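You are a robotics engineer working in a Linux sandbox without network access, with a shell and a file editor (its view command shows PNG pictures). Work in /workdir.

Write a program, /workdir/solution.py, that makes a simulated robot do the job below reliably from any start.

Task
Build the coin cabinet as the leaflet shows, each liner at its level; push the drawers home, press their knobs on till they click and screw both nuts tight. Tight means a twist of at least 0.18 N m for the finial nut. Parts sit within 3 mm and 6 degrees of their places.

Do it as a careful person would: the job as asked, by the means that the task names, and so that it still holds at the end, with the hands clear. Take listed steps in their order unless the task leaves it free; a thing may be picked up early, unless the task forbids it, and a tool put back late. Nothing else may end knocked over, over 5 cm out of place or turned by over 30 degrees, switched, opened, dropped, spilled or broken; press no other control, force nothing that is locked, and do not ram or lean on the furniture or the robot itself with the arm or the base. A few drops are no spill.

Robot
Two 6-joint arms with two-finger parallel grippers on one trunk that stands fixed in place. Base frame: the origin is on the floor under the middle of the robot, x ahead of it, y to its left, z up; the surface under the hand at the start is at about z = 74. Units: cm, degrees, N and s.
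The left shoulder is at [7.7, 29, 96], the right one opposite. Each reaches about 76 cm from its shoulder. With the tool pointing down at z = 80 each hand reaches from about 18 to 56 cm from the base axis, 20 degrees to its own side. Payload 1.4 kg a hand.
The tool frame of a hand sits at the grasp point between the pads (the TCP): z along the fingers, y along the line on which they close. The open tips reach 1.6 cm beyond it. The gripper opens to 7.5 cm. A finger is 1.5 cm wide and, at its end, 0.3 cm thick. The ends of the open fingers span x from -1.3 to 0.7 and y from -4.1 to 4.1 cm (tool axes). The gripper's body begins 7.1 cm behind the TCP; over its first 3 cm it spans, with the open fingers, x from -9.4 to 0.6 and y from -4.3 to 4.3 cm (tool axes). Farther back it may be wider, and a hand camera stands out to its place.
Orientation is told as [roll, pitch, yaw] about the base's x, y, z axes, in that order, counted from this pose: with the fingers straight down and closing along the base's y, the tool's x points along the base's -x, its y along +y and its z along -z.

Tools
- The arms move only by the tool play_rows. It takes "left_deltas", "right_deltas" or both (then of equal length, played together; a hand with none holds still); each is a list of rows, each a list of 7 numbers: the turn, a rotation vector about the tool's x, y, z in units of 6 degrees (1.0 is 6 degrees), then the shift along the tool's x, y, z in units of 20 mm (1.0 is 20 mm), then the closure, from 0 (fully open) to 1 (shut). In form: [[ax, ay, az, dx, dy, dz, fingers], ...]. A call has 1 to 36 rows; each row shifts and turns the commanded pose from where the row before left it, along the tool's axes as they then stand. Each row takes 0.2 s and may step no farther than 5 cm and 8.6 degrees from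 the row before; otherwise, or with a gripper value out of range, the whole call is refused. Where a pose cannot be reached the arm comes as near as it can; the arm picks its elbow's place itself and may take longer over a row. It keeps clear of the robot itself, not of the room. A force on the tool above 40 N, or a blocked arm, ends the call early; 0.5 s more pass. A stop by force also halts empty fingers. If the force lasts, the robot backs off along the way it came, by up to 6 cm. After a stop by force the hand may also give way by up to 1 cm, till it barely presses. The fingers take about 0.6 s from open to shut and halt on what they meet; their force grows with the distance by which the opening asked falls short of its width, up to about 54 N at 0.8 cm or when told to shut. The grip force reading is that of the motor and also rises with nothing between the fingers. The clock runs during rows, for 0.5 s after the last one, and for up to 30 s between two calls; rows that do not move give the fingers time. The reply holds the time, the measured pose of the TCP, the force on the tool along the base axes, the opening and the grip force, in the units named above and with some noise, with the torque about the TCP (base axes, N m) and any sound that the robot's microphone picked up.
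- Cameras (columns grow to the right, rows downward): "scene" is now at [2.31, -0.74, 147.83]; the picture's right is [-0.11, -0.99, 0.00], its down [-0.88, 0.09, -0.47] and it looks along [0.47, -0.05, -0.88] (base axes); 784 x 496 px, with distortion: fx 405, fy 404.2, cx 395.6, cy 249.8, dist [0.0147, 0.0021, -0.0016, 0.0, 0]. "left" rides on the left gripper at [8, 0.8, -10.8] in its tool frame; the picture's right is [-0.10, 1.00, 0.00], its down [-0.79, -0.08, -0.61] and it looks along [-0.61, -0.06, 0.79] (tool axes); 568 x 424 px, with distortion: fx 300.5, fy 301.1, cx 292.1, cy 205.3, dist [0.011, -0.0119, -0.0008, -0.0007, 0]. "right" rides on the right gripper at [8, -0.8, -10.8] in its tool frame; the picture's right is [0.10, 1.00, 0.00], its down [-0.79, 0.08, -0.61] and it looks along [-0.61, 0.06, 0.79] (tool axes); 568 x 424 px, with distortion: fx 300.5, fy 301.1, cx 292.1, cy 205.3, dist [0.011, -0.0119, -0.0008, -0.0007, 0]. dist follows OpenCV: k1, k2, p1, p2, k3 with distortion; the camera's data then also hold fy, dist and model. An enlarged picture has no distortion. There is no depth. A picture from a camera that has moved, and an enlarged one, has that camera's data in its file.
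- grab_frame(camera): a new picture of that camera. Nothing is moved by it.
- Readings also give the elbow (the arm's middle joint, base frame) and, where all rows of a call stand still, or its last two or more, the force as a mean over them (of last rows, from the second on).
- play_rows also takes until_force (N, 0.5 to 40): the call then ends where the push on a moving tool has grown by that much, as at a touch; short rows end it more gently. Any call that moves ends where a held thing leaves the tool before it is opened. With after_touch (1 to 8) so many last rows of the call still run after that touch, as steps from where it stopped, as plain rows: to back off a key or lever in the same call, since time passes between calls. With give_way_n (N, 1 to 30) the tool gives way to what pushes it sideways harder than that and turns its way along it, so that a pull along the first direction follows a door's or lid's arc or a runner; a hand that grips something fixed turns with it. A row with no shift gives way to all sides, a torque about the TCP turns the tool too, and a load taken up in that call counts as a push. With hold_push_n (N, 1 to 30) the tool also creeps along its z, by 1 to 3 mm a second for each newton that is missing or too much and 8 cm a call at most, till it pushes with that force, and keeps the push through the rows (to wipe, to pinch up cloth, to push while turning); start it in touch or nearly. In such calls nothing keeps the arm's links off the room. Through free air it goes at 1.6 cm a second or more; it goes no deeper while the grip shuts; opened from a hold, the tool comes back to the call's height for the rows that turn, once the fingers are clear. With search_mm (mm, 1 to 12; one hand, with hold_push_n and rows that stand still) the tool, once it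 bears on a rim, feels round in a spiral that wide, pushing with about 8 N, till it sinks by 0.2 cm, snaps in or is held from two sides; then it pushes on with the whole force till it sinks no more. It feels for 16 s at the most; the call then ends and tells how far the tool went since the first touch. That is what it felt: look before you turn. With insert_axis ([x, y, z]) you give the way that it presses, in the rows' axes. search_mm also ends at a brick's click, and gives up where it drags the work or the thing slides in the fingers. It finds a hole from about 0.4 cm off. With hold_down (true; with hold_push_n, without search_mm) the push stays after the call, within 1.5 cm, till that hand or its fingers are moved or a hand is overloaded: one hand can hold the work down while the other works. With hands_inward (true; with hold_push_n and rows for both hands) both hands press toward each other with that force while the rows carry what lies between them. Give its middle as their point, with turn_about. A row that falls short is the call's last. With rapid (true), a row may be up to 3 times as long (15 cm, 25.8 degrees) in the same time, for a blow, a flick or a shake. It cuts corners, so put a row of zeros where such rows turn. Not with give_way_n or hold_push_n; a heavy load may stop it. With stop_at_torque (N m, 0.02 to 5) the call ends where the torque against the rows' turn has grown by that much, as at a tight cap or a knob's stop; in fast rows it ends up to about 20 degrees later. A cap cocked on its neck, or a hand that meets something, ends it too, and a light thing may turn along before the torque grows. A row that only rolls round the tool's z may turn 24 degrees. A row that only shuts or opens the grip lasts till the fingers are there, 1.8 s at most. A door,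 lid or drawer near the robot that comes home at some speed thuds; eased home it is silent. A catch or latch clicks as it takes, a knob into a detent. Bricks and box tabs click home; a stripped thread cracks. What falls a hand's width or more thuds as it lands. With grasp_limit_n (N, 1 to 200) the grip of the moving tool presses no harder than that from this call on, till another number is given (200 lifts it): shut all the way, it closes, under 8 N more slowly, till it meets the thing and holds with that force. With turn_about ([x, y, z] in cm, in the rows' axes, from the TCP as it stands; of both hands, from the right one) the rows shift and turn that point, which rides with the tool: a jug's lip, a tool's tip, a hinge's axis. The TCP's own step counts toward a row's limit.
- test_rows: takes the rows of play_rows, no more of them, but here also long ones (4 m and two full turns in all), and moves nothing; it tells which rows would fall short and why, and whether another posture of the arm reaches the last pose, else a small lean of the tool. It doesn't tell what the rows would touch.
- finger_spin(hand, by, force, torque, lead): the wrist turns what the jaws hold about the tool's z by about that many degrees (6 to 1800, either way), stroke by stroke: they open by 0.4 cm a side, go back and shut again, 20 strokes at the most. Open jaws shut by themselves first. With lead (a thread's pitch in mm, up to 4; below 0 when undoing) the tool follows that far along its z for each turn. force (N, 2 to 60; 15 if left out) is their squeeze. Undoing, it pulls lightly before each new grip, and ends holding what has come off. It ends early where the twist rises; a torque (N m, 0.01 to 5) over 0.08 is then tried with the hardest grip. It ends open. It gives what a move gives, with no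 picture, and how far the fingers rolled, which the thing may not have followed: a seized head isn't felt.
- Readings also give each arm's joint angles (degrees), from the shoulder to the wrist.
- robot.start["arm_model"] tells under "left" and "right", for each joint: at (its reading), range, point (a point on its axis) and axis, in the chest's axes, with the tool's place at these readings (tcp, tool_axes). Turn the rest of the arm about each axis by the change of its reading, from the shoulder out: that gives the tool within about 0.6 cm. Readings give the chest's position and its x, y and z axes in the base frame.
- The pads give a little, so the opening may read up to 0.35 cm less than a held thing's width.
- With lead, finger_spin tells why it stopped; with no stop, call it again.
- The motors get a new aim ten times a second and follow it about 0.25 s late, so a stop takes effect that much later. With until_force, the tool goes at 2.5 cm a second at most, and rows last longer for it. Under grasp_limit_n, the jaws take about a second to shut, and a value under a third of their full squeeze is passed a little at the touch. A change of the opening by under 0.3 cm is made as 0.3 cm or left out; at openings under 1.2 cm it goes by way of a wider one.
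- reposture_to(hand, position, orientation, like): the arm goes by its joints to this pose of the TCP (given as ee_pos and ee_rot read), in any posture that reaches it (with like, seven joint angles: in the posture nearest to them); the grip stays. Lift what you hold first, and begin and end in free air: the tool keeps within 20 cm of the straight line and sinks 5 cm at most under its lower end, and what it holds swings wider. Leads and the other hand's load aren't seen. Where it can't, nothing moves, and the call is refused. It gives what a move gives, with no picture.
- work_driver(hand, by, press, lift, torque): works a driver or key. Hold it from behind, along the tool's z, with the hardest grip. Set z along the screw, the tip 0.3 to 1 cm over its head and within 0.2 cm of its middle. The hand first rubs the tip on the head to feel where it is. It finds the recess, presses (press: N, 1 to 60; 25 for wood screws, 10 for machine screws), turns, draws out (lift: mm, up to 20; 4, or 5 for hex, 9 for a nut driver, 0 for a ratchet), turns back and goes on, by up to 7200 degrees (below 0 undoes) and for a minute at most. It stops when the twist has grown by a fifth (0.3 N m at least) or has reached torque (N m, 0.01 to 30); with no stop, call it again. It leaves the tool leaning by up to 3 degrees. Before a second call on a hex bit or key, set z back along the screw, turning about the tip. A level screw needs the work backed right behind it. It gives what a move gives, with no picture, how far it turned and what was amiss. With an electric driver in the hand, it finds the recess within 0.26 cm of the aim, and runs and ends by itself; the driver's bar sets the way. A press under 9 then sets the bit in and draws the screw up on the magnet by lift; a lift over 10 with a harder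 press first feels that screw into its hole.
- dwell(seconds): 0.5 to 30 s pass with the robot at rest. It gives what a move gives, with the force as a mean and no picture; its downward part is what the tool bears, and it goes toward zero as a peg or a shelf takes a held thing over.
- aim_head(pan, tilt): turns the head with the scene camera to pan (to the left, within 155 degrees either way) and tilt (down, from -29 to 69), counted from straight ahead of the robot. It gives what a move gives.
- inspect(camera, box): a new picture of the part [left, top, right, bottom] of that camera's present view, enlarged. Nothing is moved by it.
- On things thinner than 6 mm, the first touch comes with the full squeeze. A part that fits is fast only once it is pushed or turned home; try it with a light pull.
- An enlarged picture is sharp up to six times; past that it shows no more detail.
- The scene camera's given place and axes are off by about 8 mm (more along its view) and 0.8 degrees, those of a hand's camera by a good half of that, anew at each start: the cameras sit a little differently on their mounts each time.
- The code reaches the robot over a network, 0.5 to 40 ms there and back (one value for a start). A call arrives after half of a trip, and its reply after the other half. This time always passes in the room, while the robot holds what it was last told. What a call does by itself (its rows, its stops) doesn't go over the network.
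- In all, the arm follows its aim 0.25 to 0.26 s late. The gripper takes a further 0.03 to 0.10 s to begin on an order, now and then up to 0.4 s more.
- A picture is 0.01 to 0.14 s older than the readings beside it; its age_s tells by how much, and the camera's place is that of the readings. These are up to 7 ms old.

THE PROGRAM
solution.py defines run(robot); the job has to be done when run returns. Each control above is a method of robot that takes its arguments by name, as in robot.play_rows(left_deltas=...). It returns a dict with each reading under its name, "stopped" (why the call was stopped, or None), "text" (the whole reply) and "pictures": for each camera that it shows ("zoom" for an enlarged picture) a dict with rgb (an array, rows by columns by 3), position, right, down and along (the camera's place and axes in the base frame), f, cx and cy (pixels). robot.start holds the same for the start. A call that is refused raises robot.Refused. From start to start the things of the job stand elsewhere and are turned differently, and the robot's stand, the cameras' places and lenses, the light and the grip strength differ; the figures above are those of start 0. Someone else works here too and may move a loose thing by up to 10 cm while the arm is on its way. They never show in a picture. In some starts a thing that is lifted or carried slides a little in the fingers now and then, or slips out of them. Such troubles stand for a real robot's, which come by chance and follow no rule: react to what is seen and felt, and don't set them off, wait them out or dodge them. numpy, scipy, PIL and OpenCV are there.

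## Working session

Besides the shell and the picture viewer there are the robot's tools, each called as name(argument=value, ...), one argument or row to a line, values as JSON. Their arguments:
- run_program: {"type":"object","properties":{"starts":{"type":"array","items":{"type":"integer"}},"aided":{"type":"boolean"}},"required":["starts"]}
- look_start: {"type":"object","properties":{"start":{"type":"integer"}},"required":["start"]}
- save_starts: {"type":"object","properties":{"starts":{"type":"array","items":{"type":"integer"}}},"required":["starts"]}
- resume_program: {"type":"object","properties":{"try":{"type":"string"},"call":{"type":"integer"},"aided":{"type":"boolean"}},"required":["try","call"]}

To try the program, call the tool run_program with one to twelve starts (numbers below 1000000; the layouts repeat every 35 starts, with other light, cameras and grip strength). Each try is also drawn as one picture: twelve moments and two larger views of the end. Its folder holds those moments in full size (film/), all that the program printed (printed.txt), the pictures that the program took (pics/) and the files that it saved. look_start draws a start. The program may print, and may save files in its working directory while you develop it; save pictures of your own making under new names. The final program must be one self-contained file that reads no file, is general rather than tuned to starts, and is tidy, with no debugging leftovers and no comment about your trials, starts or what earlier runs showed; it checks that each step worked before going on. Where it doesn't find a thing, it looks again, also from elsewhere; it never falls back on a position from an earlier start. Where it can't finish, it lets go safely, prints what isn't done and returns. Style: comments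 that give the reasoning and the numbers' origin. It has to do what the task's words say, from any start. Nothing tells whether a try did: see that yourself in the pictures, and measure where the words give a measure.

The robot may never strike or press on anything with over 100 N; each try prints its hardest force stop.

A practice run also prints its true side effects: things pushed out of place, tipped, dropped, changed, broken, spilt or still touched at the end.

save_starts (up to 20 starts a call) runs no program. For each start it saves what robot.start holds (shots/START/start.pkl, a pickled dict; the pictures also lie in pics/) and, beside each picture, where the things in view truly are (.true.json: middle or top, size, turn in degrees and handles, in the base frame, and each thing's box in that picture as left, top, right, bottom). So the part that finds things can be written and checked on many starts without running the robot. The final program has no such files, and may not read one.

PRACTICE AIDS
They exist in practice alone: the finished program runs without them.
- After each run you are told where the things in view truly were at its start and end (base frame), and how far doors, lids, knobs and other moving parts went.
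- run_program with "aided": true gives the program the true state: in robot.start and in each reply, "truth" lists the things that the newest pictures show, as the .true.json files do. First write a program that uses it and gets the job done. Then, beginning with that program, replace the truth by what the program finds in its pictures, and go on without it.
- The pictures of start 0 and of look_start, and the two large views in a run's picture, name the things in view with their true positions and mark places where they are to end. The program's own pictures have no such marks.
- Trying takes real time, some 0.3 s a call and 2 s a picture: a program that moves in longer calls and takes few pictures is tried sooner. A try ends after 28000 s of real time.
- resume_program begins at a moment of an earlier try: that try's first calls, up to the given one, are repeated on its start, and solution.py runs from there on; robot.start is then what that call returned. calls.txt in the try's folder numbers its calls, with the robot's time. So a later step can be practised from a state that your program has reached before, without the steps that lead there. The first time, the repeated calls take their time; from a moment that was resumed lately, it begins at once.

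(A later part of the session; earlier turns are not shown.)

```bash
cd /workdir; cat src/e_find.py; cat src/h_bench.py
```

```text
# ---------------------------------------------------------------------------
# Finding things with no idea where they are: the head's pictures are redrawn as seen from
# straight above, and each part's upper face is tried at every place and turn.
# ---------------------------------------------------------------------------
MAP_CORNER, MAP_SIZE, MAP_STEP, POOL = np.array([12.0, -72.0]), (720, 1360), 0.1, 4
# Colours as log(red / green), log(blue / green) and log(green), less those of the table top,
# which takes out the light's and the camera's cast.
COLOURS = {'mahogany': (0.37, 0.0, -0.72), 'tray': (-0.13, 0.2, 0.0), 'green': (-0.76, -0.05, -0.27),
           'red': (0.73, 0.19, -0.9), 'blue': (-0.53, 0.75, -0.57), 'orange': (0.34, -0.47, -0.38)}
# For each kind: the height of the face that is searched for, and its colour.
FACES = {'left tray': (TRAY_HEIGHT, 'tray'), 'right tray': (TRAY_HEIGHT, 'tray'), 'plinth': (PLINTH_HEIGHT, 'mahogany'),
         'top': (TOP_THICKNESS, 'mahogany'), 'left side': (SIDE_HEIGHT, 'mahogany'), 'right side': (SIDE_HEIGHT, 'mahogany'),
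         'back': (11.5, None), 'drawer': (1.2, None), 'board': (4.0, 'mahogany'),
         **{colour: (0.55, colour) for colour in WELL_RADII}}


def log_colour(rgb):
    red, green, blue = np.moveaxis(np.log(np.asarray(rgb, np.float32) + 4), -1, 0)
    return np.stack([red - green, blue - green, green], -1)


def likeness(colour, name):
    return np.exp(-0.5 * (((colour - np.float32(COLOURS[name])) / np.float32((0.1, 0.1, 0.5))) ** 2).sum(-1))


def cell_of(xy):
    return (np.asarray(xy)[..., :2] - MAP_CORNER) / MAP_STEP


def fill_hull(image, pixels, value=1):
    """Paint the convex hull of (column, row) points."""
    hull = cv2.convexHull(np.rint(np.clip(pixels, -5000, 5000) * 8).astype(np.int32))
    cv2.fillConvexPoly(image, hull, value, cv2.LINE_8, 3)


class Overview:
    """The head camera's pictures of the whole table, coarsest first."""

    def __init__(self, views):
        self.views, self.eye = views, views[0].camera.world[:3, 3]
        self.maps, self.table = {}, 0
        colour = self.from_above(TABLE_Z)[::5, ::5].reshape(-1, 3)
        wood = (colour[:, 0] > 0.15) & (colour[:, 0] < 0.55) & (colour[:, 1] < -0.25) & (colour[:, 2] > 4.2)
        self.maps, self.table = {}, np.median(colour[wood], 0)

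    def from_above(self, level):
        level = round(level, 1)
        if level not in self.maps:
            # The way from the table into a picture is smooth: it is worked out at every 8th cell.
            cells = np.moveaxis(np.mgrid[3.5:MAP_SIZE[0]:8, 3.5:MAP_SIZE[1]:8], 0, -1)
            points = np.dstack([cells * MAP_STEP + MAP_CORNER, np.full(cells.shape[:2], level)])
            rgb = np.zeros(MAP_SIZE + (3,), np.uint8)
            for view in self.views:
                pixels = cv2.resize(view.project(points)[0].astype(np.float32), MAP_SIZE[::-1])
                shown = cv2.remap(view.usable, pixels, None, cv2.INTER_NEAREST) > 0
                np.copyto(rgb, view.sample(view.rgb, pixels), where=shown[..., None])
            self.maps[level] = np.where(rgb.any(2, keepdims=True), log_colour(rgb) - self.table, np.float32(0))
        return self.maps[level]

    def flattened(self, points, level):
        """The cells, as (column, row), on which points fall in the view from above."""
        return cell_of(self.eye + (points - self.eye) * ((level - self.eye[2]) / (points[:, 2:] - self.eye[2])))[:, ::-1]

    def layers(self, level, material):
        """Pooled maps of edges in 8 directions, then of the material, then of its absence."""
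        colour = self.from_above(level)
        smooth = cv2.GaussianBlur(colour * np.float32((1.5, 1.5, 1)), (0, 0), 1.0)
        dx, dy = (cv2.Sobel(smooth, -1, *order, scale=1 / 8) for order in ((0, 1), (1, 0)))
        xx, yy, xy = ((a * b) @ np.ones(3, np.float32) for a, b in ((dx, dx), (dy, dy), (dx, dy)))
        layers = []
        for k in range(8):
            c, s = math.cos(k * np.pi / 8), math.sin(k * np.pi / 8)
            across, along = s * s * xx - 2 * s * c * xy + c * c * yy, c * c * xx + 2 * s * c * xy + s * s * yy
            edge = np.clip((np.sqrt(np.abs(across)) - np.sqrt(np.abs(along)) - 0.015) / 0.04, 0, 1)
            layers.append(cv2.dilate(edge, np.ones((7, 7))))
        like = cv2.blur(likeness(colour, material), (5, 5)) if material else 0 * xx
        return np.rint(100 * np.array(layers + [like, 1 - like])[:, ::POOL, ::POOL]).astype(np.int16)

    def guesses(self, kind, foot, yaws, count, near=None):
        """The poses at which the kind's upper face matches best, within near = (point, radius)."""
        shape, (height, material) = SHAPES[kind], FACES[kind]
        on_face = np.flatnonzero(np.abs(shape.points[:, 2] - height) < 1e-6)
        on_face = on_face[np.linspace(0, len(on_face) - 1, 90).astype(int)]
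        lo, hi = shape.points[on_face, :2].min(0), shape.points[on_face, :2].max(0)
        inset = np.minimum(0.8, (hi - lo) / 2)
        rim = np.array([(a, b) for a in np.linspace(0, 1, 9) for b in np.linspace(0, 1, 9) if {a, b} & {0, 1}])
        spots = np.vstack([shape.points[on_face, :2], lo + inset + rim * (hi - lo - 2 * inset), lo - 0.8 + rim * (hi - lo + 1.6)])
        headings = np.arctan2(shape.along[on_face, 1], shape.along[on_face, 0])
        pad = 66
        layers = np.pad(self.layers(foot + height, material), ((0, 0), (pad, pad), (pad, pad)))
        rows, columns = np.array(MAP_SIZE) // POOL
        scores = np.zeros((len(yaws), rows, columns), np.int16)
        for score, yaw in zip(scores, np.radians(yaws)):
            cells = np.rint(spots @ turn(yaw * EZ)[:2, :2].T / (MAP_STEP * POOL)).astype(int) + pad
            which = np.r_[np.rint((headings + yaw) * 8 / np.pi).astype(int) % 8, [8] * len(rim), [9] * len(rim)]
            for k, (i, j) in zip(which, cells):
                score += layers[k, i:i + rows, j:j + columns]
        places = np.moveaxis(np.mgrid[:rows, :columns], 0, -1) * MAP_STEP * POOL + MAP_CORNER
        if near is not None:
            scores[:, np.linalg.norm(places - near[0][:2], axis=-1) > near[1]] = 0
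        found = []
        for _ in range(count):
            k, i, j = np.unravel_index(scores.argmax(), scores.shape)
            found.append(flat_pose(*places[i, j], foot, yaws[k]))
            scores[np.abs(wrap(yaws - yaws[k])) < 15, max(i - 4, 0):i + 5, max(j - 4, 0):j + 5] = 0
        return found

    def coloured(self, part):
        """Whether a liner has its own colour; the other parts are told apart by their shapes."""
        if part.kind not in WELL_RADII:
            return True
        spots = [(x, y, 0.55) for x in (-3.5, -0.8, 0.8, 3.5) for y in (-4.5, -1.7, 1.7, 4.5)]
        view = self.views[0]
        colour = log_colour(view.sample(view.rgb, view.project(at(part.world, spots))[0])) - self.table
        return max(WELL_RADII, key=lambda name: likeness(colour, name).sum()) == part.kind

    def brass(self, level, known):
        """How much each cell looks like brass: as red as the table, far less blue, not dark, and none of the known bodies."""
        colour = cv2.GaussianBlur(self.from_above(level), (0, 0), 0.8)
        mask = np.clip((-colour[..., 1] - 0.15) / 0.2, 0, 1) * np.clip((0.3 - colour[..., 0]) / 0.08, 0, 1)
        mask *= colour[..., 2] > -1.2
        # The glints are white; they lie inside the patches.
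        mask = cv2.morphologyEx(mask, cv2.MORPH_CLOSE, cv2.getStructuringElement(cv2.MORPH_ELLIPSE, (7, 7)))
        for body in known:
            for lo, hi in zip(body.shape.lo, body.shape.hi):
                fill_hull(mask, self.flattened(at(body.world, corners(lo - 0.1, hi + 0.1)), level), 0)
        return mask

    def silhouette(self, body, level, corner, size):
        patch = np.zeros(size, np.float32)
        ring = np.array([(math.cos(a), math.sin(a), 0) for a in np.linspace(0, 2 * np.pi, 16, endpoint=False)])
        rings = [self.flattened(at(body.world, r * ring + z * EZ), level) - corner[::-1] for z, r in body.shape.profile]
        for a, b in zip(rings, rings[1:]):
            fill_hull(patch, np.vstack([a, b]))
        return patch

    def explain(self, mask, level, body):
        """Shift a round part onto the brass near it. Returns how well they agree, from 0 to 1."""
        corner = np.rint(self.flattened(at(body.T, [(0, 0, 0.8)]), level)[0, ::-1]).astype(int) - 30
        patch = self.silhouette(body, level, corner, (61, 61))
        window = cv2.getRectSubPix(mask, (77, 77), tuple(float(c) for c in corner[::-1] + 30))
        # Brass just outside of the silhouette speaks against it as much as a gap inside.
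        halo = cv2.dilate(patch, cv2.getStructuringElement(cv2.MORPH_ELLIPSE, (13, 13))) - patch
        inside, outside = (cv2.matchTemplate(window, image, cv2.TM_CCORR) for image in (patch, halo))
        _, agreement, _, (j, i) = cv2.minMaxLoc(inside / (patch.sum() + outside))
        body.T = shifted(body.T, (np.array([i, j, 8]) - 8) * MAP_STEP)
        return agreement


def sheet_corners(view, table):
    """The leaflet's corners in the picture, clockwise from the top left: the topmost large white patch."""
    colour = log_colour(cv2.blur(view.rgb, (2, 2))) - table
    white = (colour[..., 1] > 0.25) & (colour[..., 2] > -0.1) & (np.abs(colour[..., 0] + 0.15) < 0.2) & (view.usable > 0)
    white = cv2.morphologyEx(white.astype(np.uint8), cv2.MORPH_OPEN, np.ones((3, 3)))
    outlines = cv2.findContours(cv2.dilate(white, np.ones((2, 2))), cv2.RETR_EXTERNAL, cv2.CHAIN_APPROX_SIMPLE)[0]
    large = [o for o in outlines if cv2.contourArea(o) > 3000]
    if not large:
        return None
    hull = cv2.convexHull(min(large, key=lambda o: o[:, 0, 1].min()))
    quad = cv2.approxPolyN(hull.astype(np.float32), 4).reshape(4, 2)
    return quad[np.argsort(np.arctan2(*(quad - quad.mean(0)).T[::-1]))]


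# The leaflet is an A3 sheet that leans back by 30 degrees. The parts boxes of its steps 4 to 7
# show each level's liner at these places, in cm from the top left corner.
SHEET, SHEET_LEAN = (42.0, 29.7), 30
LINER_ICONS = ((29.2, 3.9), (37.3, 3.9), (4.9, 12.6), (13.0, 12.6))


def liner_order(view, quad):
    """The liners' colours from the lowest drawer up; quad holds the sheet's corners in the view."""
    H = cv2.getPerspectiveTransform(np.float32([(0, 0), (1, 0), (1, 1), (0, 1)]) * np.float32(SHEET), np.float32(quad))
    # Hue and strength of the printed colours against the white paper, as in log_colour.
    prints = {'green': (-0.7, -0.2), 'red': (1.0, 0.0), 'blue': (-0.5, 0.55), 'orange': (0.55, -0.7)}
    match = []
    for icon in LINER_ICONS:
        spots = np.dstack(np.meshgrid(np.linspace(-1.1, 0.9, 21), np.linspace(-0.8, 0.8, 17))) + icon
        colour = log_colour(view.sample(view.rgb, cv2.perspectiveTransform(spots, H))).reshape(-1, 3)
        tint = colour[:, :2] - np.median(colour[:, :2], 0)
        tint = tint[np.argsort(-np.linalg.norm(tint, axis=1))[:25]].mean(0)
        match.append(unit(list(prints.values())) @ unit(tint))
    levels, colours = linear_sum_assignment(match, maximize=True)
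    sure = np.array(match)[levels, colours].min() > 0.6
    return [list(prints)[k] for k in colours] if sure else None
# ---------------------------------------------------------------------------
# The bench: what lies where, kept up to date by looking
# ---------------------------------------------------------------------------
class Part(Body):
    way_out = None      # how to draw it out of a seat in which it has stuck
    doubted = False     # a close look has not shown it where it should be

    def __init__(self, kind, name=None):
        super().__init__(name or kind, SHAPES[kind])
        self.kind, self.found = kind, False

    @property
    def middle(self):
        return at(self.world, self.shape.corners.mean(0))


def tilted(kind, x, y, z, yaw, tilt):
    """The pose of a round part that rests on the level z with its middle over (x, y), its lower end swung up toward yaw."""
    heights, radii = SHAPES[kind].profile.T
    middle, R = (heights[0] + heights[-1]) / 2, rot(EY, -tilt)
    return flat_pose(x, y, z + (radii * R[2, 0] - (heights - middle) * R[2, 2]).max(), yaw) @ pose(-middle * R[:, 2], R)


def evidence(share, count, weight=3):
    """What speaks for a fit in which count samples, that share of all, found an edge. Each miss outweighs weight finds."""
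    return count * (1 - weight * (1 - share) / max(share, 0.01))


def resting(shift, angle, slant=0.04):
    """The doubt in the pose of a thing that rests on something; slant is that in its height, and its tilt goes with it."""
    return spread((shift, shift, slant), (7.5 * slant, 7.5 * slant, angle))


# The trays have places for these kinds: the tray, then x, y, z and turn on it.
SIDE_HOLDERS = ('left tray', [(10.0, y, TRAY_HEIGHT, yaw) for y in both(9) for yaw in both(90)])
HOLDERS = {'left side': SIDE_HOLDERS, 'right side': SIDE_HOLDERS, 'back': ('left tray', [(15.2, 0, TRAY_HEIGHT, 0)]),
           'drawer': ('left tray', [(x, y, TRAY_HEIGHT, 0) for x in (-15.97, -3.57) for y in both(7.5)]),
           'top': ('right tray', [(10.8, 7.2, TOP_REST, 0)]), 'board': ('right tray', [(15.25, -9.54, TRAY_HEIGHT, 0)])}
# The tilts at which the round parts come to rest: the bands of their profiles over which their weight lies.
RESTS = {'nut': (0, 90, 122, 146, 164), 'knob': (90, 135, 180)}
KNOWN, ON_TABLE = resting(0.1, 0.4), spread((0.1, 0.1, 0.005), (0.03, 0.03, 0.4))
NUDGED = spread((0.15, 0.15, 0.005), (0.03, 0.03, 0.7))      # the doubt in a thing that may have been touched
LOOSE_FIT = spread((0.08, 0.08, 0.03), (0.4, 0.4, 0.7))      # the play of a part in its seat
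SLIDING = spread((0.3, 0.08, 0.02), (0.2, 0.2, 0.7))        # the doubt in a drawer on its rails
TABLE_FRONT = -21.0     # the table's front edge, from the trays' middles
SEEN = 0.7      # the share of its visible outline that a part must show to count as being there


class Bench:
    def __init__(self, robot):
        self.link = Link(robot)
        self.arms = self.left, self.right = Arm(self.link, robot.start, 'left', 1), Arm(self.link, robot.start, 'right', -1)
        self.left.other, self.right.other = self.right, self.left
        self.head, self.wide, self.order = Body('head camera', T=camera_pose(robot.start['pictures']['scene'])), None, None
        self.holders, self.homes, self.between, self.views, self.false_leads = [], {}, None, [], []
        self.trays = {kind: Part(kind) for kind in ('left tray', 'right tray')}
        self.plinth, self.back, self.top, self.board = (Part(kind) for kind in ('plinth', 'back', 'top', 'board'))
        self.sides = [Part('left side'), Part('right side')]
        self.liners = {colour: Part(colour, colour + ' liner') for colour in WELL_RADII}
        self.drawers, self.knobs, self.nuts = ([Part(kind, f'{kind} {i + 1}') for i in range(n)]
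                                               for kind, n in (('drawer', 4), ('knob', 4), ('nut', 2)))
        self.parts = [*self.liners.values(), self.top, self.plinth, *self.sides, self.back, *self.drawers,
< truncated lines 247-386 >
...for kind in sorted({p.kind for p in missing}) for T in self.attitudes(kind, *point[:2])]
            for probe in probes:
                # Knobs mostly lie or stand in a holder, and nuts mostly stand.
                odd = probe.T[2, 2] < (0.5 if probe.name == 'nut' else -0.3)
                probe.merit = overview.explain(mask, level, probe) - 0.06 * odd
                probe.merit -= 0.15 * any(np.linalg.norm(point - lead) < 1.5 for lead in self.false_leads)
            leads.append(sorted(probes, key=lambda p: -p.merit))
            log('  brass', point[:2], [(p.name, '%.2f' % p.merit, p.T[:3, 2].round(1)) for p in leads[-1][:3]])  #DBG
            mask[cv2.dilate(overview.silhouette(leads[-1][0], level, np.zeros(2), MAP_SIZE), np.ones((5, 5))) > 0] = 0
            cv2.circle(mask, (j, i), 8, 0, -1)
        for probes in sorted(leads, key=lambda probes: -probes[0].merit):
            probes = [p for p in probes if any(p.name == part.kind and not part.found for part in missing)]
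            if probes and probes[0].merit > 0.58:
                best = probes[0]
                part = next(p for p in missing if p.kind == best.name and not p.found)
                if not self.spot(part, [best.T], overview, (0.05, 4), 0.92):
                    self.spot(part, [p.T for p in probes[:5] if p.name == best.name and p.merit > best.merit - 0.04], overview, (0.05, 4), 0.4)

    def calibrate(self, views, seen):
        """The parts' known sizes and levels tell the true height and tilt of the head's camera."""
        self.head.cov = spread((0.01, 0.01, 1.2), (0.8, 0.8, 0.01))
        for part in seen:
            part.cov = part.cov + spread((1.5, 1.5, 0), (0, 0, 1))
        fit(views, seen, [self.head] + seen, seen, [])
        self.head.cov = spread(0.15, 0.1)
        for part in seen:
            part.cov = KNOWN
        log('calibrated', gap(self.head.T, self.head_given) * (1, 1, 1, 57, 57, 57))  #DBG

    def find_trays(self, overview):
        """The trays, which have to be known first. The liners and the top show where the right one is."""
        kit = [*self.liners.values(), self.top]
        for part in kit:
            foot = TABLE_Z + (TOP_REST if part is self.top else TRAY_HEIGHT)
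            part.T = overview.guesses(part.kind, foot, np.arange(0, 360 if part is self.top else 180, 5), 1)[0]
            part.cov = spread((0.3, 0.3, 0.3), (0.5, 0.5, 2))
        for views in (overview.views[:1], overview.views[1:]):
            self.calibrate(views, kit)
        overview = Overview(overview.views)
        near, likely = (np.mean([p.middle for p in kit], 0), 15), self.top.T @ inv(flat_pose(*HOLDERS['top'][1][0]))
        for tray, riders in zip(reversed(self.trays.values()), ([self.top, self.board], [self.back, *self.drawers])):
            # A tray's own outline is faint, so what it usually holds is fitted with it.
            for i, part in enumerate(riders):
                places = HOLDERS[part.kind][1]
                part.T, part.parent, part.found = flat_pose(*places[i % len(places)]), tray, True
            starts = overview.guesses(tray.kind, TABLE_Z, np.arange(-5, 6), 5, near)
            self.spot(tray, [flat_pose(*likely[:2, 3], TABLE_Z, yaw_of(likely)), *starts], overview, (0.4, 1), 0.35)
            tray.cov = resting(0.4, 1)
            fit(overview.views[1:], [tray, *riders], [tray], [tray, *riders])
            for part in riders:
                part.parent, part.found = None, False
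            # The left tray stands level with the right one.
            likely = tray.T @ pose((0, 56.5, 0))
            near = (likely[:3, 3], 5)
        for tray in self.trays.values():
            self.holders.append(Body('holders', Shape(), parent=tray))
            for lo, hi in zip(tray.shape.lo[1:], tray.shape.hi[1:]):
                self.holders[-1].shape.solid(*zip(lo, hi))
        return overview

    def note_trays(self):
        """Remember where the trays belong. The wall is 34.5 cm to the right of the right one's middle."""
        self.homes = {tray: tray.T for tray in self.trays.values()}
        left, right = self.homes.values()
        self.between = nudged(left, gap(right, left) / 2)
        self.fixtures['wall'] = Body('wall', slab(both(70), (-60, -34.5), (0, 100)), right)

    def read_leaflet(self, overview):
        quad = sheet_corners(overview.views[0], overview.table)
        if quad is None:
            return
        right, left = overview.views[0].on_level(quad[2:], TABLE_Z)
        across = unit(left - right)
        T = pose((left + right) / 2, np.c_[np.cross(across, EZ), across, EZ] @ rot(EY, SHEET_LEAN))
        self.fixtures['leaflet'] = Body('leaflet', slab((-0.8, 8), both(SHEET[0] / 2 + 1), (0, SHEET[1] + 1)), T)
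        points = overview.eye + 80 * overview.views[0].rays(quad)
        view = self.head_view(points)
        self.order = liner_order(view, view.project(points)[0])

    def faces_front(self, part, plate, view):
        """Whether brass shows at this point of the part's front; None if that face is out of sight."""
        point, eye = at(part.world, [plate]), view.camera.world[:3, 3]
        pixel = view.project(point)[0]
        if unit(eye - point[0]) @ part.world[:3, 0] > -0.2 or hidden(point, eye, self.things(part))[0] or not view.shows(pixel)[0]:
            return None
        across = np.linspace(-7, 7, 57)
        blue = log_colour(view.sample(view.rgb, view.project(at(part.world, plate + across[:, None] * EY))[0]))[:, 1]
        # Brass is about 0.55 less blue than the mahogany on both sides of it.
        return np.median(blue[np.abs(across) > 3]) - np.median(blue[np.abs(across) < 1.9]) > 0.2

    def orient_plinth(self):
        """Turn the plinth's frame so that its brass plate is in front. Returns whether that could be seen."""
        view = self.head_view(at(self.plinth.T, corners((-7, -9, 0), (7, 9, 2))))
        for _ in range(2):
            brass = self.faces_front(self.plinth, np.array([-6.68, 0, 0.86]), view)
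            if not brass:
                self.plinth.T = self.plinth.T @ flat_pose(0, 0, 0, 180)
            if brass is not None:
                return True
        return False

    def in_sight(self, part, view):
        """Whether most of the part's upper side is in the picture, and behind no arm and no other thing."""
        lo, hi = (f(at(part.world, part.shape.corners), 0) for f in (np.min, np.max))
        points = lo + (hi - lo) * [(x, y, 1) for x in (0.2, 0.5, 0.8) for y in (0.2, 0.5, 0.8)]
        return np.mean(view.shows(view.project(points)[0]) & ~hidden(points, view.camera.world[:3, 3], self.things(part))) > 0.7

    def find_cabinet(self, overview):
        """Once something stands on the plinth it is looked for as a whole, and stays an obstacle in any case."""
        T = self.plinth.T
        grid = [flat_pose(x, y, 0, yaw) for x in range(-10, 11, 4) for y in range(-10, 11, 4) for yaw in (-20, 0, 20)]
        # At last less is asked for, since a drawer may stand open.
        for starts, doubt, enough in (([T], (0.2, 2), SEEN), ([T], (1.2, 8), SEEN), ([T @ G for G in grid], (1.5, 8), 0.62)):
            seen = self.spot(self.plinth, starts, overview if len(starts) == 1 else Overview(overview.views[:1]), doubt, enough)
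            self.plinth.found = True
            if seen:
                self.plinth.T = flat_pose(*self.plinth.T[:2, 3], TABLE_Z, yaw_of(self.plinth.T))
                break
        else:
            raise Trouble('the cabinet is not seen')
        views = [self.head_view(at(self.plinth.T, corners((DRAWER_FRONT - 8, -7, 0), (6, 7, TOP_FOOT))))]
        for drawer in self.drawers[::-1]:
            if drawer.parent is self.plinth:
                self.find_on_rails(drawer, views)

    def find_on_rails(self, drawer, views):
        """A drawer in the cabinet may have been drawn out. It is moved where the pictures speak clearly more for it."""
        def score(out):
            # The farther out it is, the more it may hang and skew.
            drawer.cov = SLIDING + spread((0, 0.04 * out, 0.06 * out), (0, 0.4 * out, 0.3 * out))
            return evidence(*support(fit(views, [drawer], [drawer], self.things()), [drawer]), 1.5)

        T = drawer.T
        fits = [(max(0, score(0)) + 60, T)]
        for out in np.arange(0, 8.5, 0.6):
            drawer.T = shifted(T, (DRAWER_FRONT - out - T[0, 3]) * EX)
            fits.append((score(out), drawer.T))
        drawer.T, drawer.cov = max(fits, key=lambda entry: entry[0])[1], KNOWN
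        log('  on rails', drawer.name, 'out %.2f -> %.2f' % (DRAWER_FRONT - T[0, 3], DRAWER_FRONT - drawer.T[0, 3]), [round(f[0]) for f in fits])  #DBG

    def survey(self, overview):
        """Check that the loose parts are where they were last seen, and search for those that are not."""
        first = not all(tray.found for tray in self.trays.values())
        if first:
            self.head_given = self.head.T.copy()  #DBG
            overview = self.find_trays(overview)
        if self.order is None:
            self.read_leaflet(overview)
        for part in self.parts:
            if part is self.plinth and len(self.family(part)) > 1:
                self.find_cabinet(overview)
            elif part.found and part.parent is None and (part.doubted or self.in_sight(part, overview.views[0])):
                part.doubted = False
                if not self.spot(part, [part.T], overview, (0.2, 2), 0.55):
                    self.spot(part, [part.T], overview, (1.2, 8))
        for part in self.parts:
            if not part.found and part.kind in FACES:
                self.search(part, overview)
        if first:
            self.calibrate(overview.views[1:], self.things())
            self.note_trays()
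            overview = Overview(overview.views)
        self.search_brass(overview)

    def look(self, arms, focus, head=None, close=None, enough=0.5):
        """Measure the bodies in focus, a dict of their doubts, and the hands' poses with them.

        head and close are points round which the head's and the hands' cameras add an enlarged picture.
        Returns whether all the bodies were seen about where they were expected.
        """
        self.views = []
        for arm in arms:
            self.views += [arm.view()] + ([] if close is None else [arm.view(close)])
        if head is not None:
            self.views.append(self.head_view(head))
        return self.measure(arms, focus, enough)

    def measure(self, arms, focus, enough=0.5, least=12):
        """Lay the shapes over the last pictures one by one, then make one scene of what was matched.

        A body counts as seen if the share enough of its outline's samples lie on edges, and least of them at any rate.
        """
        dump(self, arms, self.views, focus)  #DBG
        things, middle = self.things(), at(arms[0].tool.T, (-3, 0, 3)) if arms else self.plinth.middle
        # The things around steady the hands' poses. What is built into something else moves with it.
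        around = [p for p in things if p not in focus and not isinstance(p.shape, Turned)
                  and all(arm in arms or arm.tool not in p.lineage() for arm in self.arms)]
        around.sort(key=lambda p: box_distance(at(inv(p.world), [middle]), *(b[None] for b in p.shape.bounds))[0, 0])
        # The nearest that show at all are taken, and those that show most in each picture.
        counts = np.array([[Trace(view, p, things, 0).count for p in around] for view in self.views])
        chosen = [*np.flatnonzero(counts.sum(0) > 10)[:6], *(k for row in counts for k in np.argsort(-row)[:2] if row[k] > 10)]
        around = [around[k] for k in dict.fromkeys(chosen)]
        seen, tools = list(focus) + around, [arm.tool for arm in arms]
        free = list(dict.fromkeys([*tools, *focus, *(p.lineage()[-1] for p in seen), self.head]))
        slopes = [arm.expect() for arm in arms]
        doubts = {body: body.cov for body in focus}
        for body, doubt in focus.items():
            body.cov = doubt
        start, tries = [b.T for b in free], []
        standing = [p for p in seen if p.lineage()[-1] not in tools]
        # A tray's outline is faint and the plinth's is often hidden, so what stands on them counts with them.
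        groups = [seen] + [self.family(b) if b is self.plinth or b in self.trays.values() else [b] for b in focus]
        # A search can take one edge of a thin part for the other, so it has to prove itself against none.
        for views, wide in ((self.views, True), (self.views, False), (self.views[::-1], True)):
            set_poses(free, start)
            traces = []
            for view in views:
                eye = view.camera.lineage()[-1]
                searches = [(standing, [eye])] + [([p for p in seen if b in p.lineage()], [
                    b] + [t for t in tools if t is not eye and t in b.lineage()]) for b in focus]
                for t in fit([view], seen, free, things, searches * wide):
                    t.commit()
                    traces.append(t)
            refine(traces, free, start, (40, 15, 6, 3, 2, 2))
            tries.append((np.array([support(traces, group)[0] for group in groups]), [b.T for b in free]))
            if tries[-1][0].min() > 0.87:
                break
        set_poses(free, max(tries, key=lambda entry: np.log(entry[0] + 0.05).sum())[1])
        traces = fit(self.views, seen, free, things, [], start)
        shares, counts = np.array([support(traces, group) for group in groups]).T
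        # What is held fast in a seat need not show.
        excused = [False] + [doubt is LOOSE_FIT and sum(t.count for t in traces if t.body is b) < 40 for b, doubt in focus.items()]
        good = np.all((shares > [0.5] + [enough] * len(focus)) & (counts >= least) | excused)
        log(' look', snap(self.views, seen, things), good, [round(float(e[0].mean()), 2) for e in tries], *[f'{a.name} {gap(a.tool.T, T) * (1, 1, 1, 57, 57, 57)}' for a, T in zip(arms, start)], *[f'\n      {b.name} {gap(b.T, start[free.index(b)]) * (1, 1, 1, 57, 57, 57)} ' + ' '.join('%.2f/%d' % support([t for t in traces if t.view is v], [b]) for v in self.views) for b in focus], '|', *['%d' % (100 * support(traces, [p])[0]) for p in around])  #DBG
        for body, doubt in doubts.items():
            body.cov = doubt if not good else ON_TABLE if body is self.plinth else KNOWN
        if good:
            for arm, J in zip(arms, slopes):
                arm.learn(J)
            # What only helped keeps its height and tilt, and a round part its spin: they would wander from look to look.
            for body, T in zip(free, start):
                if body in things and body not in focus:
                    body.T = nudged(T, gap(body.T, T) * (1, 1, 0, 0, 0, 1))
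                elif isinstance(body.shape, Turned):
                    body.T = unspun(body.T, T)
        else:
            set_poses(free, start)
        return good
```

```bash
cd /workdir; sed -n 58,205p src/h_bench.py
```

```text
        self.sides = [Part('left side'), Part('right side')]
        self.liners = {colour: Part(colour, colour + ' liner') for colour in WELL_RADII}
        self.drawers, self.knobs, self.nuts = ([Part(kind, f'{kind} {i + 1}') for i in range(n)]
                                               for kind, n in (('drawer', 4), ('knob', 4), ('nut', 2)))
        self.parts = [*self.liners.values(), self.top, self.plinth, *self.sides, self.back, *self.drawers,
                      self.board, *self.nuts, *self.knobs]
        self.fixtures = {'table': Body('table', slab((0, 120), both(100), (TABLE_Z - 10, TABLE_Z))),
                         'plate': Body('plate', slab(*PLATE)), 'mast': Body('mast', slab(*MAST))}

    def things(self, *but):
        """All that stands on the table and whose place is known."""
        return [p for p in [*self.trays.values(), *self.parts] if all(b.found and b not in but for b in p.lineage())]

    def family(self, body):
        """The body and all that is built into it or stands on it."""
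        return [body] + [p for p in self.parts if p.found and body in p.lineage()[1:]]

    def obstacles(self, *but):
        return self.things(*but) + list(self.fixtures.values())

    def level_at(self, point):
        """The height of what a thing lies on at this point: a tray or the table."""
        for tray in self.trays.values():
            if tray.found and np.all(np.abs(at(inv(tray.T), point)[:2]) < tray.shape.hi[0, :2]):
                return TABLE_Z + TRAY_HEIGHT
        return TABLE_Z

    def head_view(self, points=None):
        if points is None:
            view = self.wide = View(self.link.picture('scene'), self.head)
        else:
            view = self.link.enlarged('scene', self.wide, points)
        for arm in self.arms:
            view.cover_balls(*arm.balls())
        view.cover(corners((0, -44, PLATE[2][1]), (PLATE[0][1] - 0.3, 44, PLATE[2][1])))
        return view

    def turn_head(self, pan, tilt):
        """What is known of how the head's camera sits on its mount holds for any turn of the head."""
        before = camera_pose(self.link.picture('scene'))
        self.link.call('aim_head', pan=pan, tilt=tilt)
        self.head.T = camera_pose(self.link.picture('scene')) @ inv(before) @ self.head.T

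    def overview(self):
        """The whole table, and the part within the arms' reach in twelve enlarged pieces."""
        wide = self.head_view()
        pixels = np.clip(wide.project(corners((17, -56, 75), (72, 58, 88)))[0], 0, wide.size)
        columns, rows = (np.linspace(lo, hi, n + 1) for lo, hi, n in zip(pixels.min(0), pixels.max(0), (4, 3)))
        return Overview([wide] + [self.head_view(wide.on_level(corners(lo, hi), TABLE_Z)) for lo, hi in (
            ((columns[i], rows[j]), (columns[i + 1], rows[j + 1])) for i in range(4) for j in range(3))])

    def spot(self, part, starts, overview, doubt=(0.4, 4), enough=SEEN):
        """Fit the part from each of the poses and keep the best fit, if it is good enough.

        With no overview, the last look's pictures serve.
        """
        others, family, best, before = self.things(part), self.family(part), None, part.T
        for T in starts:
            part.T, part.cov = T, resting(*doubt)
            outline = at(T, part.shape.corners)
            if len({self.level_at(corner) for corner in outline}) > 1:
                # It may lean on a tray's edge.
                part.cov = np.maximum(part.cov, resting(0, 0, 0.3))
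            views = self.views
            if overview:
                views = sorted(overview.views[1:] or overview.views, key=lambda v: -v.shows(v.project(outline)[0]).sum())
                views = overview.views[:1] if part in self.trays.values() else views[:2]
            share, count = support(fit(views, family, [part], others + family), family)
            crowded = any(np.linalg.norm(p.middle - part.middle) < 1.4 + 3 * (p.kind == part.kind == 'drawer') for p in others)
            log('   spot', part.name, part.T[:3, 3], round(yaw_of(part.T)), round(share, 2), count, crowded)  #DBG
            if share > enough and count >= 12 and not crowded and (not overview or overview.coloured(part)):
                if best is None or evidence(share, count) > best[0]:
                    best = (evidence(share, count), part.T)
                    part.share = share  #DBG
        part.found = best is not None
        part.T, part.cov = best[1] if best else before, part.cov * 0.1 + KNOWN
        return part.found

    def lies_reversed(self, knob):
        """Seen end-on, a knob has much the same outline either way round. If the last look's pictures
        clearly favour the other way, it is turned about."""
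        T, head, scores = knob.T, at(knob.T, KNOB_LENGTH / 2 * EZ), []
        for knob.T in (T, pose(head, rot(EZ, 180)) @ pose(-head) @ T):
            knob.cov = resting(0.3, 6)
            scores.append(evidence(*support(fit(self.views, [knob], [knob], self.things()), [knob])))
        reverse = scores[1] > scores[0] + 25
        log('  reversed?', scores)  #DBG
        knob.T, knob.cov = knob.T if reverse else T, KNOWN
        return reverse

    def search(self, part, overview):
        """Look for a flat or upright part: first in its holder, then anywhere."""
        near = None
        if part.kind in HOLDERS and self.trays[HOLDERS[part.kind][0]].found:
            tray, places = HOLDERS[part.kind]
            starts = [self.trays[tray].T @ flat_pose(*place) for place in places]
            # The drawers are alike and are numbered as they lie; the sides' holders are compared.
            groups = [[T] for T in starts] if part.kind == 'drawer' else [starts]
            if any(self.spot(part, group, overview, (0.15, 1.5)) for group in groups):
                return True
            near = (starts[0][:3, 3], 32)
        yaws = np.arange(0, 360 if part.kind in ('top', 'drawer') else 180, 5)
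        # A liner that has been dropped may lie aslant on other things, by so many cm higher.
        for count, heights in ((4, [0]), (12, [0]), (3 * (part.kind in WELL_RADII), [0.7, 1.5, 2.5, 4])):
            starts = []
            for T, height in itertools.product(overview.guesses(part.kind, TABLE_Z + 0.4 + heights[0], yaws, count, near), heights):
                # The guess lies right in the picture; slide it along its ray onto what it stands on.
                face = at(T, FACES[part.kind][0] * EZ)
                rise = self.level_at(at(T, part.shape.corners.mean(0))) + height - T[2, 3]
                starts.append(shifted(T, (face - overview.eye) * rise / (face - overview.eye)[2]))
            if part.kind in ('left side', 'right side', 'board'):
                starts += [T @ flat_pose(0, 0, 0, 180) for T in starts]
            if part.kind in WELL_RADII and not heights[0]:
                # A single view hardly tells the height, but a liner cannot lie inside another thing.
                balls = skin(part, part.world)
                starts = [T for T in starts if clearance(placed(balls, T[None]), balls[:, 3], [self.top] * self.top.found)[0] > -0.3]
            if self.spot(part, starts, overview, (0.5, 4, 0.8) if heights[0] else (0.4, 4)):
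                return True
        return False

    def attitudes(self, kind, x, y):
        """The poses in which a nut or a knob may have come to rest with its middle over this point."""
        level = self.level_at((x, y, 0))
        holders = [self.trays['right tray'].T @ pose((*place, TRAY_HEIGHT + 0.68)) for place in KNOB_HOLDERS]
        holders = [T for T in holders if math.hypot(T[0, 3] - x, T[1, 3] - y) < 1.6]
        if kind == 'knob' and holders:
            return holders
        return [tilted(kind, x, y, level, yaw, tilt) for tilt in RESTS[kind]
                for yaw in range(0, 360, {0: 360, 90: 15, 180: 360}.get(tilt, 30))]

    def search_brass(self, overview):
        """Explain the patches of brass by the nuts and knobs that are still missing, the likeliest first."""
        level, missing = TABLE_Z + 1.6, [p for p in self.nuts + self.knobs if not p.found]
        # The floor beyond the table's front edge, the wall and the leaflet may show any colour.
        beyond = Body('beyond', slab((-50, TABLE_FRONT), both(90), (-0.1, 0)), self.between)
        beyond.shape.solid(both(50), (-90, -63), (-0.1, 0))
        beyond.shape.solid((21, 60), both(35), (-0.1, 0))
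        mask, leads = overview.brass(level, [p for p in self.things() if p not in self.trays.values()] + [beyond]), []
        while missing and len(leads) < 24:
            _, most, _, (j, i) = cv2.minMaxLoc(cv2.GaussianBlur(mask, (0, 0), 7))
            if most < 0.45:
                break
            ray = np.r_[MAP_CORNER + np.array([i, j]) * MAP_STEP, level] - overview.eye
            point = overview.eye + ray * (self.level_at(overview.eye + ray) + 1.0 - overview.eye[2]) / ray[2]
            probes = [Body(kind, SHAPES[kind], T) for kind in sorted({p.kind for p in missing}) for T in self.attitudes(kind, *point[:2])]
            for probe in probes:
                # Knobs mostly lie or stand in a holder, and nuts mostly stand.
                odd = probe.T[2, 2] < (0.5 if probe.name == 'nut' else -0.3)
```

```bash
cd /workdir; cat src/i_grips.py; sed -n 150,223p src/b_parts.py
```

```text
# ---------------------------------------------------------------------------
# Ways to hold each part, and the choice of arm, grip and, if need be, a place to change grip
# ---------------------------------------------------------------------------
SPARE = 0.4         # the least gap between an opened finger and the part
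PANELS = {'left side': 1.2, 'right side': 1.2, 'back': 3.0, 'board': 1.8}    # cm that clear their holders


class Grip:
    """The tool's pose in a part's frame, the width between the fingers, and how much it is disliked.

    back is how far the hand draws back along its fingers to be well clear of the part. A grip that is
    not firm will do to move a part, but not to fit it.
    """

    def __init__(self, T, width, cost, back=2.8, firm=True):
        self.T, self.width, self.cost, self.back, self.firm = T, width, cost, back, firm
        # As a last resort a finger may brush against something.
        self.least_room = 0.05 if firm else -0.2


def drawn_back(T, distance):
    """One tool pose or many, drawn back along the fingers."""
    return shifted(T, -np.asarray(distance)[..., None] * T[..., :3, 2])


def pinches(tips, across, tilts, width, cost=0.0, down=-EZ, firm=True):
    """Grips that close along across and reach down to one of the tips, leaning by the tilts."""
    grips = []
    for tip, tilt, y in itertools.product(tips, tilts, (across, -across)):
        z = rot(across, tilt) @ down
        # A leaning finger reaches the tip with its lower corner, 0.72 cm from its middle.
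        end = tip + 0.72 * np.clip(tilt / 30, -1, 1) * np.cross(across, z)
        T = pose(end - FINGERTIP * z, np.c_[np.cross(y, z), y, z])
        grips.append(Grip(T, width, cost + 0.3 * (tilt / 60) ** 2, firm=firm))
    return grips


def grip_table():
    leans, fine = range(-75, 76, 15), range(-60, 61, 5)
    # A side is held above its upper rail, the drawer's front above the liner.
    side = pinches([(x, 0, 9.5) for x in (-3.5, -1, 2)], EY, leans, 1.32)
    liner = pinches([(0, 0, 0.85)], EX, leans[1:-1], 0.42) + pinches([(0, 0, 0.85)], EY, leans[1:-1], 2.7, 1, firm=False)
    table = {
        'left side': side, 'right side': side,
        'back': pinches([(0, y, 9.6) for y in (-3, -1.5, 0, 1.5, 3)], EX, fine, 0.5),
        'drawer': [g for y in (-3.7, -2, 0, 2, 3.7) for g in pinches([(0.395, y, 1.3)], EX, leans[1:-1], 0.79, 0.03 * abs(y))]
        + pinches([(9.33, 0, 0.87)], EX, leans[2:-2], 0.48, 0.8)
        + pinches([(x, y, 0.87) for x in (4, 7) for y in both(5.475)], EY, leans[2:-2], 0.51, 0.8),
        'top': pinches([(-0.83, 0, 1.45)], EX, leans[1:-1], 3.86) + pinches([(-0.83, 0, 1.45)], EY, leans[1:-1], 5.92, 0.1),
        'board': pinches([(0, y, 2.3) for y in (-2.5, 0, 2.5)], EX, fine, 0.6),
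        # At the end of its reach the hand lies so flat that its camera leaves only the nut's upper part to hold.
        'nut': pinches([(0, 0, 0.35)], EY, (-45, -30, 0, 30, 45), NUT_WIDTH)
        + pinches([(-0.3, 0, 0.75)], EY, (49, 53), NUT_WIDTH, 1, firm=False)
        # One that has tumbled is taken from whichever side is up.
        + [grip for down in (rot(EY, tilt) @ -EZ for tilt in range(60, 181, 15))
           for grip in pinches([0.8 * EZ + 0.6 * down], EY, (0,), NUT_WIDTH, 1, down, False)],
        # A knob is taken from the side at which it may lie uppermost.
        # One that lies in a tight place may be taken barely below its middle or by its two ends,
        # and one that stands on its head from the side of its pin.
        'knob': pinches([(-0.62, 0, 1.25)], EY, (-15, 0, 15), 1.8, down=-EX)
        + pinches([(-0.62, 0, 1.5)], EY, (-55, -50, -45, -40, -35, -25), 1.8, down=-EX)
        + pinches([(-0.15, 0, 1.0)], EY, (-30, -15, 0, 15, 30), 1.8, 1.5, -EX, False)
        + pinches([(-0.62, 0, 0.55)] + [(-0.15, y, 0.55) for y in (-0.4, 0, 0.4)], EZ, (0,), 2.5, 2, -EX, False)
        + pinches([(-0.3, 0, 0.9)], EY, (45, 55), 1.8, 1.5, -EX, False),
        **dict.fromkeys(WELL_RADII, liner)}
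    backs = np.arange(2.8, 7, 0.5)
    for kind, grips in table.items():
        def room(grip, opening, distances):
            balls = hand_balls(opening)
            T = np.array([drawn_back(grip.T, d) for d in distances])
            return clearance(placed(balls, T), balls[:, 3], [Body(kind, SHAPES[kind])])

        # Drop the grips for which the hand would run into the part itself, or takes long to get clear of it.
        table[kind] = []
        for grip in grips:
            clear = room(grip, 0, backs) > 0.7
            if clear.any() and (kind in ('nut', 'knob') or room(grip, grip.width + 2 * SPARE, (0, 1, 2)).min() > 0.1):
                grip.back = backs[clear.argmax()]
                table[kind].append(grip)
    return table


def squeezes():
    """Last resorts for a knob that has rolled to the wall. The fingers close at any angle to it, and turn it if they
    do not hold it. Only a lean of about 38 degrees keeps the camera off the wall and the hand's heel off the table."""
    z, r = SHAPES['knob'].profile.T
    grips = []
    for angle in range(0, 180, 10):
        across = rot(EX, angle) @ EZ
        lo, hi = (z * across[2] - r * abs(across[1])).min(), (z * across[2] + r * abs(across[1])).max()
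        middle = 0.95 * EZ + ((lo + hi) / 2 - 0.95 * across[2]) * across - 0.72 * EX
        tips = [middle + offset * np.cross(EX, across) for offset in (-0.5, 0, 0.5)]
        grips += pinches(tips, across, (-38, -20, 20, 38), hi - lo, abs(wrap(angle, 90)) / 15, -EX, False)
    return grips


def hooks(kind):
    """Grips that reach forward over the top edge of an upright panel, to pull it along by."""
    lo, hi = SHAPES[kind].bounds
    grips = []
    for y, tilt, lean, roll, facing in itertools.product(
            (-2.5, 0, 2.5), (15, 25, 35), (-40, -20, 0, 20, 40), both(90), (0, 180)):
        R = rot(EZ, facing) @ rot(EY, 180 - tilt) @ rot(EZ, roll) @ rot(EY, lean)
        # The pads meet the panel with their tips on one face and at its top edge on the other.
        width = (hi[0] - lo[0]) / math.cos(math.radians(tilt)) + 1.5 * math.sin(math.radians(tilt))
        grips.append(Grip(pose((0, y, hi[2] - 0.8) - 0.8 * R[:, 2], R), width, tilt / 30 + abs(lean) / 60 + abs(y) / 8))
    return grips


def pokes():
    """Ways to touch a face that looks along -x with the shut fingers' tips, in the frame of the point touched."""
    grips = []
    for dip, heading, roll in itertools.product(range(15, 91, 15), range(-45, 46, 15), range(0, 360, 90)):
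        R = rot(EZ, heading) @ rot(EY, 90 + dip) @ rot(EZ, roll)
        tips = corners((-0.8, -0.3, FINGERTIP), (0.65, 0.3, FINGERTIP)) @ R.T
        foremost = tips[tips[:, 0] > tips[:, 0].max() - 0.01].mean(0)
        # The hand's camera should be in front of the face, to see it.
        blind = R[0] @ (8, 0, -10.8) - foremost[0] > -2
        grips.append(Grip(pose(-foremost, R), 0, abs(heading) / 40 + 0.3 * (roll % 180 > 0) + 2 * blind))
    return grips


def rakes():
    """Ways to lay the shut fingers flat on a thing, with their tips beyond it, in a frame at its top whose x looks away.

    With its camera at the side the hand can lie flatter, and so reach farther, than for any grip.
    """
    turns = [(rot(EY, 180 - tilt) @ rot(EZ, roll), tilt / 10) for tilt in range(54, 70, 3) for roll in both(90)]
    return [Grip(pose(1.3 * EX - FINGERTIP * R[:, 2], R), 0, cost) for R, cost in turns]


def spinners():
    """Grips for turning a nut. The grasp point lies beside the wrist's axis, so a small lean keeps the wrist
    more still. The nut lies well inside the pads, since at their straight edge it would be squeezed out."""
    return [pinches([(0, 0, 0.35)], EY, (tilt,), NUT_WIDTH)[0].T @ pose((0.35, 0, 0)) for tilt in (-8, 0, -16, 8)]


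def twins(kind):
    """The turns about its own z after which a part of this kind looks the same."""
    count = 24 if kind in ('nut', 'knob') else 2 if kind == 'back' or kind in WELL_RADII else 1
    return [flat_pose(0, 0, 0, 360 * i / count) for i in range(count)]


class Stop:
    """A pose in which a part is taken or left, the way out of it (cm, base axes), and its cost.

    twin is the turn of the part that it stands for; short, at a seat, is how far from home the part is left.
    """

    def __init__(self, T, out, cost=0.0, twin=None, short=None):
        self.T, self.out, self.cost, self.twin, self.short = T, np.asarray(out, float), cost, twin, short


def ease(arm, stops, grips, bodies=None, most=300, wary=False):
    """How well the arm can serve each stop with each grip: 0 at best, -inf if not at all.

    Without bodies only the joints are judged. With them, the most promising pairs are also checked
    for room: on the way in with the part, and on the way out with opened fingers. The other arm
    is taken to make way, unless wary.
    """
    T = np.array([s.T for s in stops])[:, None] @ np.array([g.T for g in grips])
    out = np.array([s.out for s in stops])[:, None]
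    back = np.array([g.back for g in grips])
    keys = [drawn_back(T, back * k) for k in (0, 0.5, 1)] + [shifted(T, out * k) for k in (0.3, 0.65, 1)]
    q, slack = arm.backward(np.stack(keys, 2))
    slack = np.where(np.abs(np.diff(q[:, :, [2, 1, 0, 3, 4, 5]], axis=2)).max((2, 3)) < 45, slack.min(2), -1)
    score = np.where(slack > 1.5, -3 * np.exp(-slack / 5), -np.inf) - np.array([s.cost for s in stops])[:, None]
    score -= 2.5 * arm.unlucky(q).max(2)
    score[np.outer([s.short is not None for s in stops], [not g.firm for g in grips])] = -np.inf
    # Poses that put the hand's heel or its camera into the table need no closer check.
    score[(T[..., 2, :3] @ PALM_BALLS[:, :3].T + T[..., 2, 3:] - PALM_BALLS[:, 3]).min(-1) < TABLE_Z - 0.2] = -np.inf
    if bodies is None:
        return score
    # Each grip's best stops come first.
    order = np.argsort((np.argsort(np.argsort(-score, 0), 0) - 0.1 * score).ravel())[:most]
    pairs = np.array(np.unravel_index(order[np.isfinite(score.ravel()[order])], score.shape)).T
    checked = np.full(score.shape, -np.inf)
    widths = np.array([g.width for g in grips])
    for width in set(widths[pairs[:, 1]]):
        i, j = pairs[widths[pairs[:, 1]] == width].T
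        room = arm.room(q[i, j].reshape(-1, 6), bodies, width + 2 * SPARE, wary=wary).reshape(-1, 6).min(1)
        least = np.array([grips[k].least_room for k in j])
        checked[i, j] = np.where(room > least, score[i, j] - 2 * np.exp(-np.maximum(room, least) / 0.25), -np.inf)
    return checked


def pick_stops(part):
    out = PANELS.get(part.kind, 2.0) * EZ if part.way_out is None else part.way_out
    # A round part's turns are counted from the one in which its x is uppermost.
    first = flat_pose(0, 0, 0, math.degrees(math.atan2(part.world[2, 1], part.world[2, 0])) * isinstance(part.shape, Turned))
    return [Stop(part.world @ first @ S, out, twin=first @ S) for S in twins(part.kind)]


def best_grip(arms, stops, grips, bodies, wary=False):
    """The arm and the grip that serve all of the stops best."""
    score = np.array([ease(arm, stops, grips, bodies, 600, wary).sum(0) - [g.cost for g in grips] for arm in arms])
    if not np.isfinite(score.max()):
        raise Trouble('no hand reaches there')
    k, j = np.unravel_index(score.argmax(), score.shape)
    log('GRIP', arms[k].name, score.max(), grips[j].T[:3, 3], 'z', grips[j].T[:3, 2], 'x', grips[j].T[:3, 0])  #DBG
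    return arms[k], grips[j]


class Move:
    """One carry: the arm, the grip, and the stops at its two ends."""

    def __init__(self, arm, grip, start, end, score):
        self.arm, self.grip, self.start, self.end, self.score = arm, grip, start, end, score


def best_move(arms, grips, starts, ends, bodies, spots):
    """The best carry from one of the starts to one of the ends, or the first of two by way of a spot.

    The bodies are in the way; spots() lists free places on the table.
    """
    dislike = np.array([g.cost for g in grips])
    take = {arm: ease(arm, starts, grips, bodies, 450) - dislike for arm in arms}
    leave = {arm: ease(arm, ends, grips, bodies) for arm in arms}
    moves = []
    for arm in arms:
        total = take[arm].max(0) + leave[arm].max(0)
        j = total.argmax()
        moves.append(Move(arm, grips[j], starts[take[arm][:, j].argmax()], ends[leave[arm][:, j].argmax()], total[j]))
    # A change of grip costs about as much as a joint right at its limit.
    detour = 3.0
    if max(m.score for m in moves) < -detour - 1 and (places := spots()):
        def totals(stops, obstacles):
            """Per stop the score of the best pair of carries, and the arm and grip of the first."""
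            first, second = np.full((2, len(stops), len(arms), len(grips)), -np.inf)
            for k, arm in enumerate(arms):
                before, after = take[arm].max(0), leave[arm].max(0) - dislike
                used = np.flatnonzero(np.isfinite(np.maximum(before, after)))
                if len(used):
                    there = ease(arm, stops, [grips[j] for j in used], obstacles, 500)
                    first[:, k, used], second[:, k, used] = before[used] + there, after[used] + there
            first, second = first.reshape(len(stops), -1), second.reshape(len(stops), -1)
            return first.max(1) + second.max(1) - detour, first.argmax(1)

        rough = totals(places, None)[0]
        ranked = [places[i] for i in np.argsort(-rough) if np.isfinite(rough[i])]
        for batch in [ranked[:24]] + [ranked[24 + k::max(8, len(ranked) // 24)] for k in range(8)]:
            if batch:
                total, first = totals(batch, bodies)
                i = total.argmax()
                k, j = divmod(first[i], len(grips))
                moves.append(Move(arms[k], grips[j], starts[take[arms[k]][:, j].argmax()], batch[i], total[i]))
                if total[i] > -detour - 2.5:
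                    break
    move = max(moves, key=lambda m: m.score)
    return move if np.isfinite(move.score) else None


def drawer_shape():
    """Its frame lies under the middle of the front face."""
    s = Shape()
    s.block((0, 0.79), both(5.74), (0, 2.3))
    s.ring((0, 0, KNOB_HOLE), 0.46, 0)
    s.frame((0.79, 9.57), both(5.73), (0, 1.2))
    s.frame((0.79, 9.09), both(5.22), (0.46, 1.2))
    s.solid((0.79, 9.57), both(5.73), (0, 0.46))
    s.solid((9.09, 9.57), both(5.73), (0, 1.2))
    for k in both(1):
        s.solid((0.79, 9.57), (k * 5.22, k * 5.73), (0, 1.2))
    return s


def liner_shape(well):
    s = Shape()
    s.block(both(4.05), both(5.1), (0, 0.55))
    s.block(both(0.21), both(1.35), (0.55, 1.8))
    for x, y in itertools.product(both(2.2), (-3.3, 0, 3.3)):
        s.ring((x, y, 0.55), well)
    return s


def top_shape():
    s = Shape()
    s.block(both(6.1), both(8.0), (0, TOP_THICKNESS))
    s.block((-2.76, 1.1), both(2.96), (TOP_THICKNESS, 2.4))
    s.frame((4.48, 5.08), both(4.54), TOP_THICKNESS)
    for y in both(ROD_Y):
        s.ring((0, y, TOP_THICKNESS), 0.35)
    return s


def board_shape():
    s = Shape()
    s.block(both(0.3), both(4.5), (0, 4.0))
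    s.frame(-0.31, both(3.65), (1.69, 3.6))
    return s


def tray_shape(half_width, holders):
    s = Shape()
    s.block(both(17.24), both(half_width), (0, TRAY_HEIGHT))
    s.frame(both(16.77), both(half_width - 0.47), TRAY_HEIGHT)
    for xs, ys, height in holders:
        s.block(xs, ys, (TRAY_HEIGHT, TRAY_HEIGHT + height))
    return s


def slab(xs, ys, zs):
    s = Shape()
    s.solid(xs, ys, zs)
    return s


KNOB_HOLDERS = [(-14.0 + 5.2 * i, -13.22) for i in range(4)]
SHAPES = {
    'plinth': plinth_shape(), 'left side': side_shape(-1), 'right side': side_shape(1), 'back': back_shape(),
    'drawer': drawer_shape(), 'top': top_shape(), 'board': board_shape(),
    **{colour: liner_shape(well) for colour, well in WELL_RADII.items()},
    # A knob's frame lies where its pin leaves it, with z away from the pin.
    'knob': Turned([(-0.7, 0), (-0.7, 0.29), (-0.63, 0.35), (0, 0.35), (0, 0.7), (0.4, 0.9), (1.5, 0.9), (1.8, 0.6), (1.8, 0)],
                   [(0.3, (-0.7, 0)), (0.8, (0, 1.8))]),
    'nut': Turned([(0, 0), (0, 1.3), (1.6, 1.3), (1.6, 1.24), (1.95, 1.02), (2.25, 0.58), (2.42, 0)],
                  [(1.15, (0, 1.8)), (0.7, (1.8, 2.4))]),
    'left tray': tray_shape(15.5, [((8.55, 11.45), (2.85, 15.15), 0.3), ((8.55, 11.45), (-15.15, -2.85), 0.3),
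                                   ((14.38, 16.02), both(6.49), 2.3)]),
    'right tray': tray_shape(15.97, [((14.3, 16.2), (-14.73, -4.35), 1.1)]
                             + [((x - 1.02, x + 1.02), (y - 1.02, y + 1.02), 0.68) for x, y in KNOB_HOLDERS]),
}
# The top lies on battens.
SHAPES['right tray'].solid((4.9, 16.7), (-0.6, 15.0), (TRAY_HEIGHT, TOP_REST - 0.05))
```

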